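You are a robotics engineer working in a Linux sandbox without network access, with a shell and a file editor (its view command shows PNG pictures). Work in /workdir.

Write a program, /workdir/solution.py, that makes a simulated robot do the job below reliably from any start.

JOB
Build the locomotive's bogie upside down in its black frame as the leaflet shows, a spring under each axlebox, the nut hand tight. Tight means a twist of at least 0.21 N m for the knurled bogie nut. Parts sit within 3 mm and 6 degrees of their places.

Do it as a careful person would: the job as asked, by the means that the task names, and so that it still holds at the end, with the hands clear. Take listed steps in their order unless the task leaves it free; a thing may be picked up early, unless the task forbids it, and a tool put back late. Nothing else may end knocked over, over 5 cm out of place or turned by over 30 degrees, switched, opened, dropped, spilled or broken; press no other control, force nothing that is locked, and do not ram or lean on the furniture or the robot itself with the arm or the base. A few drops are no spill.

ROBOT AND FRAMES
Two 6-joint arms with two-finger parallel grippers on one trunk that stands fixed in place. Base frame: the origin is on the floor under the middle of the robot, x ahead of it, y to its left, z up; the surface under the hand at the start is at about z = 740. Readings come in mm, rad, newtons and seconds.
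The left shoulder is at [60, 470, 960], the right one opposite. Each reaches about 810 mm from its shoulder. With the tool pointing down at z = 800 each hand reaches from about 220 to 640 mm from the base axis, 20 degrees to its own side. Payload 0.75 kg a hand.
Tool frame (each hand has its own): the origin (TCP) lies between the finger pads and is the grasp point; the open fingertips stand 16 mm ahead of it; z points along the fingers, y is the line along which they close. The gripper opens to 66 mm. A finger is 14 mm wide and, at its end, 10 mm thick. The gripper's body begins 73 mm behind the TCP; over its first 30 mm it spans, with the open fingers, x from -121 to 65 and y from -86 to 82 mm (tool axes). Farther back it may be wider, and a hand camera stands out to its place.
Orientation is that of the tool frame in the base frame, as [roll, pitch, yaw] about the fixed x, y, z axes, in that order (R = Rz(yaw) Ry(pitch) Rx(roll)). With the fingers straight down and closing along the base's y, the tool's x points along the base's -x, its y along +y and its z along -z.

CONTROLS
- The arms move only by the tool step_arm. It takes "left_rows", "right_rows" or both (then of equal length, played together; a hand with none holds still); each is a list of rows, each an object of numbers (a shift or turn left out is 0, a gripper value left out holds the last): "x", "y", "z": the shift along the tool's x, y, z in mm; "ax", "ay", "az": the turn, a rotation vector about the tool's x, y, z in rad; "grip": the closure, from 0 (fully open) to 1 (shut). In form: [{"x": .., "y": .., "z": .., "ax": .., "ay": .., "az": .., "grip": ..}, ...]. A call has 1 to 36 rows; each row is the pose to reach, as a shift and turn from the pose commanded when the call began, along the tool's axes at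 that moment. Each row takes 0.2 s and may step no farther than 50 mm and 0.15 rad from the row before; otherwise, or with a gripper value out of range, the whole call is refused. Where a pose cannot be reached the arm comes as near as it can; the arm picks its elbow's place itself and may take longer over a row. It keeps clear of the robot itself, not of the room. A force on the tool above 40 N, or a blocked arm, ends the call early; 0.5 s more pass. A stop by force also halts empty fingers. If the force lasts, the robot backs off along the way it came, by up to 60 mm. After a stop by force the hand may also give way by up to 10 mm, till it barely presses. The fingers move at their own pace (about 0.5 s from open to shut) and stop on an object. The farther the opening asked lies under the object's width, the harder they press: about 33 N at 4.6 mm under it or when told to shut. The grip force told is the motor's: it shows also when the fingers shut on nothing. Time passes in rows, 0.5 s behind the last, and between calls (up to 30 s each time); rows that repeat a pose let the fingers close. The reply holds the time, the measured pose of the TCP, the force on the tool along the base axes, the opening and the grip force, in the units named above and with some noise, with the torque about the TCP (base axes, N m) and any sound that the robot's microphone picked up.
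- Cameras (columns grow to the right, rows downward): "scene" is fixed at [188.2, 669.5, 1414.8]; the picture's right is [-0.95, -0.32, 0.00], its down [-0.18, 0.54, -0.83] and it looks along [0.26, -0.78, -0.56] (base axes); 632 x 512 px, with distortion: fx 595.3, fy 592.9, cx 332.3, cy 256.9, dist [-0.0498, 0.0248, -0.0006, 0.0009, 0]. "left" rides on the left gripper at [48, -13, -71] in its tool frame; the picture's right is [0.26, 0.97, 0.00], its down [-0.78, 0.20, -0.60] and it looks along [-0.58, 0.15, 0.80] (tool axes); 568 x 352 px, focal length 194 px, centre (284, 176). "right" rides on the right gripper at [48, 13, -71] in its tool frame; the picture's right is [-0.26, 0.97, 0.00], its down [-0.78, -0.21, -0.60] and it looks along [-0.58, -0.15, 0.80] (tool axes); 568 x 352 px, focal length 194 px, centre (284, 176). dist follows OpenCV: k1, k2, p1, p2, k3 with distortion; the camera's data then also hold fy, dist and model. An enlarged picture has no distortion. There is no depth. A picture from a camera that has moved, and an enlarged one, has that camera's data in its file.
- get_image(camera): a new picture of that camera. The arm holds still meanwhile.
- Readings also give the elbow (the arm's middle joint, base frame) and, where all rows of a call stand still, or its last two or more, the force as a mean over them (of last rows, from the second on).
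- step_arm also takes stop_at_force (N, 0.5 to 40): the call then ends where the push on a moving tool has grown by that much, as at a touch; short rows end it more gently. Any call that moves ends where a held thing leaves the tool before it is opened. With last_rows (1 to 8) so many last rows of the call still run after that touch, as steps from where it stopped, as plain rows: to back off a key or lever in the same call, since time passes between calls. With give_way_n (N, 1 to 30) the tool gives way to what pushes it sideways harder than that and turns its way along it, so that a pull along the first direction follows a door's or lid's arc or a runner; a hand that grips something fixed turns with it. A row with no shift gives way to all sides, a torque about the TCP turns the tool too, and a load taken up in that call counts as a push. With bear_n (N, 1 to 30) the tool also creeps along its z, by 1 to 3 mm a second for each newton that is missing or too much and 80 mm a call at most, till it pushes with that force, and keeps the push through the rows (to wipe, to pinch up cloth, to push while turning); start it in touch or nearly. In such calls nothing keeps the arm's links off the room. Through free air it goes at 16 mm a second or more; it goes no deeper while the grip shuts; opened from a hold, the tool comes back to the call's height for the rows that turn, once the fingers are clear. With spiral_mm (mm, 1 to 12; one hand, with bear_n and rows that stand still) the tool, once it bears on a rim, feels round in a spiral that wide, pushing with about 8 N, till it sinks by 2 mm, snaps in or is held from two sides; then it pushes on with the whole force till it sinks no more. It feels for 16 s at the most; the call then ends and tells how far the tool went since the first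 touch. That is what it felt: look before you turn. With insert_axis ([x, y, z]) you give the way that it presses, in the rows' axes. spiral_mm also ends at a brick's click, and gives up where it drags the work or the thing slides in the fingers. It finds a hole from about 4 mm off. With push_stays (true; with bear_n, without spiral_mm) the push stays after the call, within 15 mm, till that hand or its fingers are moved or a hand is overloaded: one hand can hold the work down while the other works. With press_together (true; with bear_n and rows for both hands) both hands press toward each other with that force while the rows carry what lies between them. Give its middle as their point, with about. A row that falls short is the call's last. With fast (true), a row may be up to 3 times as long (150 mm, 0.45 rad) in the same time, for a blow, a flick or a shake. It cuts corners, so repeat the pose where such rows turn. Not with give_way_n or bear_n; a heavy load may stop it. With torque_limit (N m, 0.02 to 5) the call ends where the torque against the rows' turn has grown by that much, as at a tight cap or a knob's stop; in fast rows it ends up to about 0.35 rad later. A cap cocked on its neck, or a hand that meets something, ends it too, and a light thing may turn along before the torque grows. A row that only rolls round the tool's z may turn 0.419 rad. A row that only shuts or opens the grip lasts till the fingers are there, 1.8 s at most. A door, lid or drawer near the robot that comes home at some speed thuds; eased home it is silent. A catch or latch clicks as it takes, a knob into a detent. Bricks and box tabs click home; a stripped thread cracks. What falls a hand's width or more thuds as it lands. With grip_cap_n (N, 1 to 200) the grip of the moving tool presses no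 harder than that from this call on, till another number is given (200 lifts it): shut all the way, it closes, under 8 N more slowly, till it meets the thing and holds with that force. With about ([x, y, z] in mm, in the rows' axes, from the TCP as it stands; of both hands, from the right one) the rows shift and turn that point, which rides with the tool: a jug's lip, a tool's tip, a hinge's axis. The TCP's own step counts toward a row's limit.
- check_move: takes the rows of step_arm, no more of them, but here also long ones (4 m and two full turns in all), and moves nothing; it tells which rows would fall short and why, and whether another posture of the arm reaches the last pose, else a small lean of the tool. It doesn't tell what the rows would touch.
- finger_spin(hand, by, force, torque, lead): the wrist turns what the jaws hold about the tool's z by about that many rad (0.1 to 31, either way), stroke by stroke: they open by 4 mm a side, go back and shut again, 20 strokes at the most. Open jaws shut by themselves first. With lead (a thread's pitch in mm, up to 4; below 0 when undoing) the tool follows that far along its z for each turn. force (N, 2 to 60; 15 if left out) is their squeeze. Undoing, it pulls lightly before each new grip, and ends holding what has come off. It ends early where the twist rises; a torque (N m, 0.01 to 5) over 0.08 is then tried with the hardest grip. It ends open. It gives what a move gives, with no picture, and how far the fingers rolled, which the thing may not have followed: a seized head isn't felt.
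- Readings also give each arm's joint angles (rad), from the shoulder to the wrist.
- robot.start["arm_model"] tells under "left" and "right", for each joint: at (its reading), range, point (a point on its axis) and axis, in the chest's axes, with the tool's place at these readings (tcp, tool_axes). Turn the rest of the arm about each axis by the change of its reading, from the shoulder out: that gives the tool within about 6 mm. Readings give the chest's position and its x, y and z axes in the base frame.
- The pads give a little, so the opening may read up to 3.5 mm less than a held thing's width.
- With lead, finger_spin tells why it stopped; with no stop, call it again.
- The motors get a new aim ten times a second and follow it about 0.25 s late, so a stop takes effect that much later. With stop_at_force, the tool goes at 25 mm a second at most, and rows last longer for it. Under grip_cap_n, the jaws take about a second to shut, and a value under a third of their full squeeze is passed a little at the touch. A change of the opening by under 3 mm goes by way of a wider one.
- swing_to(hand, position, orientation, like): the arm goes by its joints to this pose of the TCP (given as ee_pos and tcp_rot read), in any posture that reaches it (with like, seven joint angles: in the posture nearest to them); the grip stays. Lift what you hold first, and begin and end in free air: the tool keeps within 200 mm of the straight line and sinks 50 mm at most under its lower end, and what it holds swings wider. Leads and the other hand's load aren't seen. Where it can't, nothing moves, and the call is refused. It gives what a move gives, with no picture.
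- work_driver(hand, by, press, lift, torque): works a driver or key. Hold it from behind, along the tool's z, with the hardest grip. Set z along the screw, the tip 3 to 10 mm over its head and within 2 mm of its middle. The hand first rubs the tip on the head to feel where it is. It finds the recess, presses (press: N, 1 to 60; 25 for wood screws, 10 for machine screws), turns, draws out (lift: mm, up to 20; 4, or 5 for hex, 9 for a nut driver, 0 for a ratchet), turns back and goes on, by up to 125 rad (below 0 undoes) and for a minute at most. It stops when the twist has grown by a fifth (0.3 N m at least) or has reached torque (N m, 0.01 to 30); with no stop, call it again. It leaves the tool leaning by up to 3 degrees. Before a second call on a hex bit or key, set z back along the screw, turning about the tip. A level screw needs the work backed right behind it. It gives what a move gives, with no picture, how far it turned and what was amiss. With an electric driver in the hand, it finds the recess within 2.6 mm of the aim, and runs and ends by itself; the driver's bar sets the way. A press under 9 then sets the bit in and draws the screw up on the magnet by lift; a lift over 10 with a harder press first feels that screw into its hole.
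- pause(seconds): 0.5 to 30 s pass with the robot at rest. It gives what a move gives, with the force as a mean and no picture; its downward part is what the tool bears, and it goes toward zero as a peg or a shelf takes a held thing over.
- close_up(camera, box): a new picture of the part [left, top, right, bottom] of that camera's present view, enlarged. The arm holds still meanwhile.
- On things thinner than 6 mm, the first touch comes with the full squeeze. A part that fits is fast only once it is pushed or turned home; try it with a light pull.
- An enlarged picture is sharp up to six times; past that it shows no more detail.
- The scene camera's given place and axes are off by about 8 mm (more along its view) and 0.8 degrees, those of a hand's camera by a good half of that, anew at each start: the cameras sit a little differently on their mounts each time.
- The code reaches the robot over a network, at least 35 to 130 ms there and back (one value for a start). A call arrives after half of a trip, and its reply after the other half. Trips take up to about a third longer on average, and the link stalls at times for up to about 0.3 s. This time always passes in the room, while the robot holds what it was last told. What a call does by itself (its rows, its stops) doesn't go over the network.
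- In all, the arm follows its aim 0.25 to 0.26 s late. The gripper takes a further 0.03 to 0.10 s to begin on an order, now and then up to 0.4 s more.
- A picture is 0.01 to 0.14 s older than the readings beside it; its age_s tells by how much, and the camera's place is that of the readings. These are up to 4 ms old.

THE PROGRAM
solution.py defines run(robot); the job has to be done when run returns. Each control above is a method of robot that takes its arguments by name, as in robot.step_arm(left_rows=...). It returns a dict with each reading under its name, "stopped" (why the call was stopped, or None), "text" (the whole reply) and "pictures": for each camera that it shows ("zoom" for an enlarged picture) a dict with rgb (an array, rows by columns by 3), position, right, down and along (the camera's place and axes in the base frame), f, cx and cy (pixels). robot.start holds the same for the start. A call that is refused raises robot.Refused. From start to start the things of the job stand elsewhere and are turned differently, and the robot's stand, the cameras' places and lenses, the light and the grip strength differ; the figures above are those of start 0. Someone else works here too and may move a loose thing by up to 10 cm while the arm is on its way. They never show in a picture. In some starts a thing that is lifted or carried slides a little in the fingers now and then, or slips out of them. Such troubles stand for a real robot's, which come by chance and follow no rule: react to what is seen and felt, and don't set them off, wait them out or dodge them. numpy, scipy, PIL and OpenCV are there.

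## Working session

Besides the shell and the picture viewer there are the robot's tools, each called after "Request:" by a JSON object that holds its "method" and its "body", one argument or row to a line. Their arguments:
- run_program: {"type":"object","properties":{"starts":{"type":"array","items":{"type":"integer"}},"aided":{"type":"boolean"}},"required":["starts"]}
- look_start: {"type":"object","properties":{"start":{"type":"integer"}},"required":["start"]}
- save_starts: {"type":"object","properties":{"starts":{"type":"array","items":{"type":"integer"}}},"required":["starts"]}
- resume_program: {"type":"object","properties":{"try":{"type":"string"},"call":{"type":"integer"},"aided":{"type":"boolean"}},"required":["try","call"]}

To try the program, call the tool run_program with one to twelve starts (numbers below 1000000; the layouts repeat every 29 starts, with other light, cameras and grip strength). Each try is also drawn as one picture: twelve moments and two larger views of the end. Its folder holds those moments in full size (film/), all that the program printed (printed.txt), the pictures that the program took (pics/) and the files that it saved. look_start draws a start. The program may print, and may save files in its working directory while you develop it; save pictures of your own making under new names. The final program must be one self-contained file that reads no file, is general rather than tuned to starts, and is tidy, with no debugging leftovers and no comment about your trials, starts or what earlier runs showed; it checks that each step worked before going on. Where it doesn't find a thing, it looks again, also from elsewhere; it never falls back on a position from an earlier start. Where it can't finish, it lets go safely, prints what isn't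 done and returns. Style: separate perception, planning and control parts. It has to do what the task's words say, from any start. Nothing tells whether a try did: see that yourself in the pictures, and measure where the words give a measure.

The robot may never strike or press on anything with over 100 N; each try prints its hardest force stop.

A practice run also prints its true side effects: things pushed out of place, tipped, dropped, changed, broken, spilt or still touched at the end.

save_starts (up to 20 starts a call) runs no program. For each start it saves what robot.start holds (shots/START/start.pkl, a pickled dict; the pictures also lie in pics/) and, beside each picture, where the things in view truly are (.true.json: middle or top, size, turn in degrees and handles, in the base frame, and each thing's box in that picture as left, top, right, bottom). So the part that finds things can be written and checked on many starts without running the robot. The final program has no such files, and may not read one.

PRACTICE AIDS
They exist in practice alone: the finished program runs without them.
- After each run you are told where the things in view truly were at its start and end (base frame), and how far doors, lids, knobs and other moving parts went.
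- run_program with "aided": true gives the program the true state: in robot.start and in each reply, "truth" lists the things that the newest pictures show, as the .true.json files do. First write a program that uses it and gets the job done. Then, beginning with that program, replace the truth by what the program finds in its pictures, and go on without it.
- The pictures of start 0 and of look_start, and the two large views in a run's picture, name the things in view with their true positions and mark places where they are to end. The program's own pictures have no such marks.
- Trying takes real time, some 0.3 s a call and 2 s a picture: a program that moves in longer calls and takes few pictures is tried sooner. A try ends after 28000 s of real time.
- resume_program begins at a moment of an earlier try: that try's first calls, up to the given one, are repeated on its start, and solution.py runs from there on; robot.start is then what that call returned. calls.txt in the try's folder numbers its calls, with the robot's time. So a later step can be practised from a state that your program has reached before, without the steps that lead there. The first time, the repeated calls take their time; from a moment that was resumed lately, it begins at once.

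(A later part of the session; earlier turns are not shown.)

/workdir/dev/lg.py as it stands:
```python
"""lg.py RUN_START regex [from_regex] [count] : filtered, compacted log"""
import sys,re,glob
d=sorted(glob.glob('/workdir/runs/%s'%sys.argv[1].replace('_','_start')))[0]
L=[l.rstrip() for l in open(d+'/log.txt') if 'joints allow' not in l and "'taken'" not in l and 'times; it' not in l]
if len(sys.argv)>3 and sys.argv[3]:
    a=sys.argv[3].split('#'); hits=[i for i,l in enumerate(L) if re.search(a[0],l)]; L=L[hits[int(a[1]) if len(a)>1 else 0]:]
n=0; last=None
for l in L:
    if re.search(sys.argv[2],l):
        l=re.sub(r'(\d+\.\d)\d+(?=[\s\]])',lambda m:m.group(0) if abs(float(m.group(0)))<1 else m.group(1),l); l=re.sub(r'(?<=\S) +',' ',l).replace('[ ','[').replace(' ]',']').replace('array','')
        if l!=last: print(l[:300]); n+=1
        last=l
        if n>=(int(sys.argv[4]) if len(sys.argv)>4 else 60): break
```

```bash
cd /workdir; python3 dev/lg.py 063_74 'PLAN|TROUBLE|LEAVE|LOST|SEATED|BARRED|sight|grip|!!|DEAD|adapt|stock|held|ASTRAY' | cut -c1-190 | tail -62
```

```text
stock [('wheel set', ([619.63, 250.84, 779.3]), 0.65), ('wheel set', ([585. , 75.9 , 789.1]), 0.65), ('keep plate', ([519.08, -45.46, 764.0]), 0.85), ('washer', ([380.03, -42.7 , 759.9]), 0.
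PLAN spring right seat [346.4 -165.6 747.] [511.4 -237.8 760.7] cost 1.0 lean [0.05 0.21] 11.7 25.7 20.7 [0. 0. 13.] t 159.2 cpu 45.4
  sight 0.74 True [347.7 -166.6 747.] [1.2 -0.99 0.]
  adapt [1.2 -0.99 0. -0.05 0.02 -0.] [0.06] 3.98
  grip 0.35 10.6 11.7 [-0.34 0.23 0.55 0.24 0.03 0.29]
  held 0.55 149 [0.14 -0.03 0.02 -0.14 0.09 0.]
  held 0.6 148 [-0.04 0.03 0.03 -0.16 0.13 -0.]
  SEATED spring 0.61 129 [-0.2 -0.09 -0.57 0.25 -0.65 0.]
PLAN spring left table [441.7 76.2 757.] [400. -16. 757.] cost 0.66 lean [7.5 7.5] 11.7 25.7 20.7 [0. 0. 13.] t 173.3 cpu 52.2
  sight 0.8 True [440.5 76.4 757.] [-1.2 0.27 -0.]
  adapt [-1.2 0.27 -0. 0.02 0.02 0.] [0.06] 3.1
  grip -0.15 10.8 11.7 [0.1 -0.26 -0.25 -0.04 -0.06 0.2]
  held 0.66 101 [-0.54 -0.12 0.07 -0.28 0.5 0.04]
PLAN spring right seat [400.0 -15.0 757.] [551.5 -282.8 764.0] cost 1.0 lean [0. 0.69] 11.7 25.7 20.7 [0. 0. 13.] t 223.7 cpu 53.4
  sight 0.0 True [399.7 -14.5 757.] [-0.25 0.52 -0.]
  sight 0.0 True [395.9 -20.0 757.] [-4.1 -4.9 -0.]
LOST spring [400.0 -15.0 757.]
stock [('wheel set', ([619.63, 250.84, 779.3]), 0.65), ('wheel set', ([585. , 75.9 , 789.1]), 0.65), ('keep plate', ([519.08, -45.46, 764.0]), 0.85), ('washer', ([380.03, -42.7 , 759.9]), 0.
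PLAN spring left table [440.9 20.9 757.0] [400. -16. 757.] cost 0.65 lean [7.6 7.5] 11.7 25.7 20.7 [0. 0. 13.] t 256.7 cpu 60.0
  sight 0.8 True [440.8 20.1 757.] [-0.14 -0.75 -0.01]
  adapt [-0.14 -0.75 -0.01 0.1 0.09 0.] [0.06] 3.1
  grip 0.1 10.5 11.7 [-0.17 -0.03 -0.98 -0.61 -0.1 0.51]
  held 0.5 80 [-0.09 -0.06 -0.01 -0.56 0.09 0.07]
PLAN spring right seat [399.7 -16.6 757.] [551.5 -282.8 764.0] cost 1.0 lean [0. 0.69] 11.7 25.7 20.7 [0. 0. 13.] t 283.8 cpu 61.2
  sight 0.71 True [398.2 -17.8 757.] [-1.4 -1.1 0.]
  adapt [-1.4 -1.1 0. -0.05 -0.07 -0.] [0.06] 3.97
  grip -0.49 10.9 11.7 [-0. -0.39 -0.8 -0.43 0.21 -0.05]
  held 0.51 149 [0.37 -0.07 0.03 -0.25 -0.36 0.]
  held 0.52 149 [0.01 -0.08 0.02 -0.08 -0.14 0.]
  SEATED spring 0.61 125 [0.06 0.34 -0.93 0.36 -0.02 0.01]
PLAN spring left table [447.0 185.3 757.] [400. -16. 757.] cost 0.71 lean [7.4 7.5] 11.7 25.7 20.7 [0. 0. 13.] t 317.6 cpu 68.0
  sight 0.76 True [446.2 186.0 757.0] [-0.76 0.68 0.01]
  adapt [-0.76 0.68 0.01 0.03 -0.01 -0.] [0.06] 3.12
  grip 0.43 10.8 11.7 [1.0 0.03 0.59 -0.68 -0.73 0.2]
  held 0.6 103 [-0.15 -0.09 0.06 0.14 0.28 -0.02]
PLAN spring right seat [398.0 -14.9 757.] [422.3 -315.1 762.1] cost 1.0 lean [0. 1.0] 11.7 25.7 20.7 [0. 0. 13.] t 373.4 cpu 69.2
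  sight 0.73 True [397.1 -15.7 757.] [-0.9 -0.81 -0.]
  adapt [-0.9 -0.81 -0. -0. -0.09 0.] [0.06] 3.96
  grip -0.44 10.9 11.7 [0.25 0.22 -0.15 0.27 0.01 0.06]
  held 0.61 151 [-0.11 0.09 -0.04 0.86 0.02 0.]
  held 0.64 150 [0.01 -0.02 -0. 0.52 0.05 0.]
  SEATED spring 0.66 125 [-0.73 -0.07 -4.2 0.06 -1.4 0.01]
  SEATED spring 0.67 168 [-0.2 1.2 -3. 1.1 -2.4 0.02]
PLAN spring right table askew [535.7 -139.5 745.8] [576. -432. 745.8] cost 3.8 lean [0. 0.] 13.2 21.2 22.2 [-6.5 0. 13.] t 459.6 cpu 78.2
  sight 0.84 True [535.8 -138.2 745.8] [0.08 1.3 0.]
  adapt [0.08 1.3 0. -0. 0. -0.74] [2.2] 2.85
  grip -1.3 11.0 13.2 [0.1 0.01 -1.4 0.03 0.15 -0.08]
PLAN spring right table [575.6 -432.2 745.8] [608. -464. 748.4] cost 4.1 lean [22.5 47.5] 11.7 25.7 20.7 [0. 0. 14.] t 496.7 cpu 80.1
  sight 0.71 True [575.9 -432.7 745.8] [0.26 -0.47 0.]
  adapt [0.26 -0.47 0. -0. 0. -9.4] [inf] 1.32
PLAN spring right table askew [575.9 -432.7 745.8] [576. -432. 745.8] cost 2.0 lean [0. 0.] 13.2 27.2 22.2 [0. 0. 13.] t 505.9 cpu 86.2
  sight 0.81 True [576.1 -430.2 745.8] [0.24 2.4 0.]
  adapt [0.24 2.4 0. 0. 0. 1.7] [0.06] 2.85
  grip 0.57 10.8 13.2 [1.3 2.2 0.67 -0.07 -0.24 0.78]
PLAN spring right table [575.9 -432.2 745.8] [544. -464. 748.9] cost 5.7 lean [45. 35.] 11.7 25.7 20.7 [2.5 0. 13.] t 540.0 cpu 87.8
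  sight 0.8 True [585.7 -434.1 745.8] [9.8 -1.9 0.]
  adapt [9.8 -1.9 0. -0. 0. 11.6] [inf] 0.55
DEAD END spring
stock [('wheel set', ([619.63, 250.84, 779.3]), 0.65), ('wheel set', ([585. , 75.9 , 789.1]), 0.65), ('keep plate', ([519.08, -45.46, 764.0]), 0.85), ('washer', ([380.03, -42.7 , 759.9]), 0.
DEAD END spring
```

```bash
cd /workdir && python3 dev/lg.py 063_72 'PLAN|TROUBLE|LEAVE|LOST|BARRED|grip|!!|DEAD|DRAG|ASTRAY|adapt|sight' | cut -c1-170 | tail -66
```

```text
PLAN spring left table [393.1 111.5 757.0] [416. -16. 757.] cost 0.70 lean [7.5 7.5] 11.7 25.7 20.7 [0. 0. 13.] t 171.9 cpu 41.3
  sight 0.8 True [393.3 111.8 757.0] [0.21 0.39 0.]
  adapt [0.21 0.39 0. 0.05 0.03 0.] [0.07] 3.1
  grip -1.6 10.8 11.7 [-0.97 0.47 -1.8 -0.07 -0.09 0.4]
PLAN spring right seat [415.8 -14.9 757.] [476.6 -169.0 760.7] cost 1.0 lean [0. 0.18] 11.7 25.7 20.7 [0. 0. 13.] t 158.2 cpu 43.2
  sight 0.77 True [413.7 -14.0 757.] [-2.1 0.93 0.]
  adapt [-2.1 0.93 0. -0.02 -0.07 -0.] [0.15] 3.97
  grip -0.74 10.9 11.7 [0.87 0.73 -0.24 0.15 0.16 -0.11]
PLAN spring left table [349.6 136.5 745.8] [416. -16. 758.4] cost 6.8 lean [37.5 32.5] 11.7 25.7 20.7 [2.5 0. 15.] t 212.3 cpu 46.5
  sight 0.84 True [349.8 136.0 745.8] [0.2 -0.46 0.]
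  adapt [0.2 -0.46 0. 0. -0. -1.7] [2.3] 0.84
  grip 2.0 10.9 11.7 [2.3 0.06 0.99 -2.5 2.4 -0.07]
PLAN spring right seat [417. -16.4 757.] [485.0 -228.8 761.2] cost 1.0 lean [0. 0.15] 11.7 25.7 20.7 [0. 0. 13.] t 264.1 cpu 48.3
  sight 0.0 True [418.6 -19.8 757.] [1.6 -3.4 -0.]
  sight 0.0 True [414.1 -10.8 757.] [-2.8 5.5 0.]
LOST spring [417. -16.4 757.]
PLAN spring left table [458.9 48.9 757.0] [416. -16. 757.] cost 0.68 lean [7.5 7.5] 11.7 25.7 20.7 [-0. 0. 13.] t 310.8 cpu 52.3
  sight 0.77 True [459.3 48.8 757.] [0.39 -0.05 -0.]
  adapt [0.39 -0.05 -0. 0.03 0.11 0.] [0.06] 3.12
  grip 0.84 10.6 11.7 [0.42 -0.31 -0.07 0.05 0.06 0.03]
PLAN spring right seat [416.4 -15.2 757.] [485.0 -228.8 761.2] cost 1.0 lean [0. 0.15] 11.7 25.7 20.7 [0. 0. 13.] t 334.7 cpu 53.6
  sight 0.77 True [414.8 -15.8 757.] [-1.6 -0.65 -0.]
  adapt [-1.6 -0.65 -0. -0.02 -0.07 0.] [0.06] 3.97
  grip -0.79 10.7 11.7 [-0.23 0.06 -1.1 -0.24 0.37 0.1]
PLAN spring left table [566.9 231.5 747.] [416. -16. 757.] cost 1.9 lean [7.4 7.5] 11.7 25.7 20.7 [-4.5 -0. 13.] t 369.6 cpu 57.3
  sight 0.73 True [566.5 231.8 747.0] [-0.36 0.33 0.01]
  adapt [-0.36 0.33 0.01 -0.07 0.02 0.] [0.24] 2.51
  grip -0.41 10.6 11.7 [-0. 0.19 -0.41 -0.02 -0.09 0.25]
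PLAN spring right seat [416.4 -16.5 757.] [357.6 -184.8 760.2] cost 1.0 lean [0. 0.28] 11.7 25.7 20.7 [0. 0. 13.] t 418.3 cpu 58.9
  sight 0.77 True [416.0 -17.7 757.] [-0.36 -1.2 -0.]
  adapt [-0.36 -1.2 -0. -0. -0.03 0.] [0.06] 3.99
  grip -0.41 10.6 11.7 [-0.44 -0.04 -0.61 -0.54 -0.41 -0.]
PLAN wheel set right table [551.2 64.4 790.1] [560. -384. 779.] cost 6.5 lean [48.9 22.5] 13.0 27.0 33.0 [0. -0. 6.] t 495.1 cpu 80.3
  sight 0.62 False [553.7 62.9 789.2] [2.5 -1.5 -0.84]
  adapt [2.5 -1.5 -0.84 0.01 -0.72 0.87] [0.1] 14.23
  grip 1.1 12.3 13.0 [2.3 0.32 2.7 1.4 -2.5 -1.7]
  !! 296 step_arm stopped in row 6 (right hand): the force on the tool passed its limit at 40 {}
PLAN wheel set left table [550.3 169.4 789.7] [432. 144. 788.6] cost 2.3 lean [26.8 22.5] 13.0 27.0 33.0 [-0. 0. 6.] t 451.9 cpu 102.2
  sight 0.67 False [553.3 167.6 790.1] [2.9 -1.7 0.32]
  adapt [2.9 -1.7 0.32 -0. -0.13 1.6] [0.06] 22.5
  grip 0.67 12.5 13.0 [1.7 0.09 2.6 -0.29 -1.6 -0.28]
PLAN axlebox right table [338.2 -24.9 751.] [416. -384. 751.] cost 0.62 lean [0.03 0.] 18.6 32.6 27.6 [-2.5 0. 8.] t 606.5 cpu 115.3
  sight 0.75 True [337.6 -24.8 751.] [-0.62 0.11 0.]
  adapt [-0.62 0.11 0. 0.02 -0.1 -0.01] [0.06] 2.96
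  grip -1.0 18.0 18.6 [0.01 -0.77 -1.0 -0.99 0. 0.48]
PLAN nut right table [331.8 64.9 749.0] [576. -272. 749.] cost 0.74 lean [15.0 15.] 27.8 41.8 36.8 [0.78 -0. 12.9] t 685.6 cpu 131.3
  sight 0.81 True [329.8 65.5 749.] [-2.0 0.65 -0.]
  adapt [-2.0 0.65 -0. -0.16 0.13 0.] [0.06] 4.4
  grip -1.6 26.5 27.8 [0.22 0.76 -1.9 -0.44 -0.26 0.2]
PLAN axlebox left table [340.8 235.5 751.0] [416. 0. 761.] cost 0.91 lean [7.5 7.5] 18.6 32.6 27.6 [-0. 0. 11.] t 654.2 cpu 142.4
  sight 0.75 True [340.7 235.9 751.0] [-0.12 0.46 -0.]
  adapt [-0.12 0.46 -0. -0.05 0.18 0.1] [0.06] 5.12
  grip -1.6 18.0 18.6 [-0.95 -0.68 -1.7 -0.15 0.09 -0.35]
PLAN parts board left table [491.3 44.5 740.] [462.3 44.5 740.] cost 0.85 lean [0. 0.] 7.0 21.0 21.0 [-28.3 -99.1 27.2] t 776.4 cpu 156.2
  grip 4.6 0.1 7.0 [3.6 -0.21 4.5 -0.15 -0.55 0.27]
PLAN parts board left table [491.3 44.5 740.] [462.3 44.5 740.] cost 1.0 lean [0. 0.] 7.0 21.0 21.0 [28.3 99.1 27.2] t 811.0 cpu 166.2
  !! 412 step_arm stopped in row 1 (left hand): the force on the tool passed its limit at 40 {}
TROUBLE stopped in row 1 (left hand): the force on the tool passed its limit at 40 N (the readings are from after the stop); the commanded pose is now the measured one
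PLAN parts board left table [491.3 44.5 740.] [462.3 44.5 740.] cost 1.0 lean [0. 0.] 7.0 21.0 21.0 [28.3 99.1 27.2] t 840.1 cpu 174.9
  grip 4.5 0.0 7.0 [2.5 -0.7 4.1 -0.26 -0.43 -0.22]
```

```bash
cd /workdir; ls; wc -l src/*.py; python3 dev/lg.py 063_72 'PLAN|grip|DEAD|DRAG|TROUBLE|board' 'PLAN parts board' | cut -c1-220 | head -60
```

```text
dev
pics
runs
shots
solution.py
src
start0
   237 src/a_geom.py
   190 src/b_shapes.py
   236 src/c_vision.py
   101 src/d_calib.py
   361 src/d_scene.py
   194 src/d_stock.py
   136 src/d_stray.py
   104 src/e_kin.py
   182 src/f_room.py
   558 src/f_task.py
   272 src/g_arm.py
   282 src/h_eyes.py
   515 src/i_job.py
  3368 total
PLAN parts board left table [491.3 44.5 740.] [462.3 44.5 740.] cost 0.85 lean [0. 0.] 7.0 21.0 21.0 [-28.3 -99.1 27.2] t 776.4 cpu 156.2
  grip 4.6 0.1 7.0 [3.6 -0.21 4.5 -0.15 -0.55 0.27]
  drag? parts board [0. 15. 0.] 0 inf
  drag? parts board [-7.5 12.9 0.] 0 11.24
  drag? parts board [-12.9 7.5 0.] 0 6.48
  drag? parts board [-15. 0. 0.] 0 6.95
  drag? parts board [-12.9 -7.5 0.] 0 6.72
  drag? parts board [-7.5 -12.9 0.] 0 6.62
  drag? parts board [-0. -15. 0.] 0 17.71
  drag? parts board [0. 29. 0.] 0 inf
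  drag? parts board [-14.5 25.1 0.] 0 7.2
  drag? parts board [-25.1 14.5 0.] 0 6.75
  drag? parts board [-29. 0. 0.] 0 5.43
  drag? parts board [-25.1 -14.5 0.] 0 5.51
PLAN parts board left table [491.3 44.5 740.] [462.3 44.5 740.] cost 1.0 lean [0. 0.] 7.0 21.0 21.0 [28.3 99.1 27.2] t 811.0 cpu 166.2
TROUBLE stopped in row 1 (left hand): the force on the tool passed its limit at 40 N (the readings are from after the stop); the commanded pose is now the measured one
  drag? parts board [0. 15. 0.] 0 inf
  drag? parts board [-7.5 12.9 0.] 0 11.24
  drag? parts board [-12.9 7.5 0.] 0 6.48
  drag? parts board [-15. 0. 0.] 0 6.95
  drag? parts board [-12.9 -7.5 0.] 0 6.72
  drag? parts board [-7.5 -12.9 0.] 0 6.62
  drag? parts board [-0. -15. 0.] 0 17.71
  drag? parts board [0. 29. 0.] 0 inf
  drag? parts board [-14.5 25.1 0.] 0 7.2
  drag? parts board [-25.1 14.5 0.] 0 6.75
  drag? parts board [-29. 0. 0.] 0 5.43
  drag? parts board [-25.1 -14.5 0.] 0 5.51
PLAN parts board left table [491.3 44.5 740.] [462.3 44.5 740.] cost 1.0 lean [0. 0.] 7.0 21.0 21.0 [28.3 99.1 27.2] t 840.1 cpu 174.9
  grip 4.5 0.0 7.0 [2.5 -0.7 4.1 -0.26 -0.43 -0.22]
  drag? parts board [0. 15. 0.] 0 inf
  drag? parts board [-7.5 12.9 0.] 0 11.24
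  drag? parts board [-12.9 7.5 0.] 0 6.48
  drag? parts board [-15. 0. 0.] 0 6.95
  drag? parts board [-12.9 -7.5 0.] 0 6.72
  drag? parts board [-7.5 -12.9 0.] 0 6.62
  drag? parts board [-0. -15. 0.] 0 17.71
  drag? parts board [0. 29. 0.] 0 inf
  drag? parts board [-14.5 25.1 0.] 0 7.2
  drag? parts board [-25.1 14.5 0.] 0 6.75
  drag? parts board [-29. 0. 0.] 0 5.43
  drag? parts board [-25.1 -14.5 0.] 0 5.51
PLAN parts board left table [491.3 44.5 740.] [462.3 44.5 740.] cost 1.6 lean [0. 0.] 7.0 21.0 21.0 [-69.1 80.3 27.2] t 863.1 cpu 184.9
  grip -0.31 0.3 7.0 [-1.2 -1.5 -0.23 0.23 0.1 -0.12]
  drag? parts board [0. 15. 0.] 0 inf
  drag? parts board [-7.5 12.9 0.] 0 11.24
  drag? parts board [-12.9 7.5 0.] 0 6.48
  drag? parts board [-15. 0. 0.] 0 6.95
  drag? parts board [-12.9 -7.5 0.] 0 6.72
  drag? parts board [-7.5 -12.9 0.] 0 6.62
  drag? parts board [-0. -15. 0.] 0 17.71
  drag? parts board [0. 29. 0.] 0 inf
  drag? parts board [-14.5 25.1 0.] 0 7.2
  drag? parts board [-25.1 14.5 0.] 0 6.75
  drag? parts board [-29. 0. 0.] 0 5.43
  drag? parts board [-25.1 -14.5 0.] 0 5.51
PLAN parts board left table [491.3 44.5 740.] [462.3 44.5 740.] cost 1.7 lean [0. 0.] 7.0 21.0 21.0 [69.1 -80.3 27.2] t 891.9 cpu 193.4
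  grip -0.34 0.1 7.0 [-0.67 -2.2 -0.27 -0.25 -0.15 -0.42]
  drag? parts board [0. 15. 0.] 0 inf
  drag? parts board [-7.5 12.9 0.] 0 11.24
```

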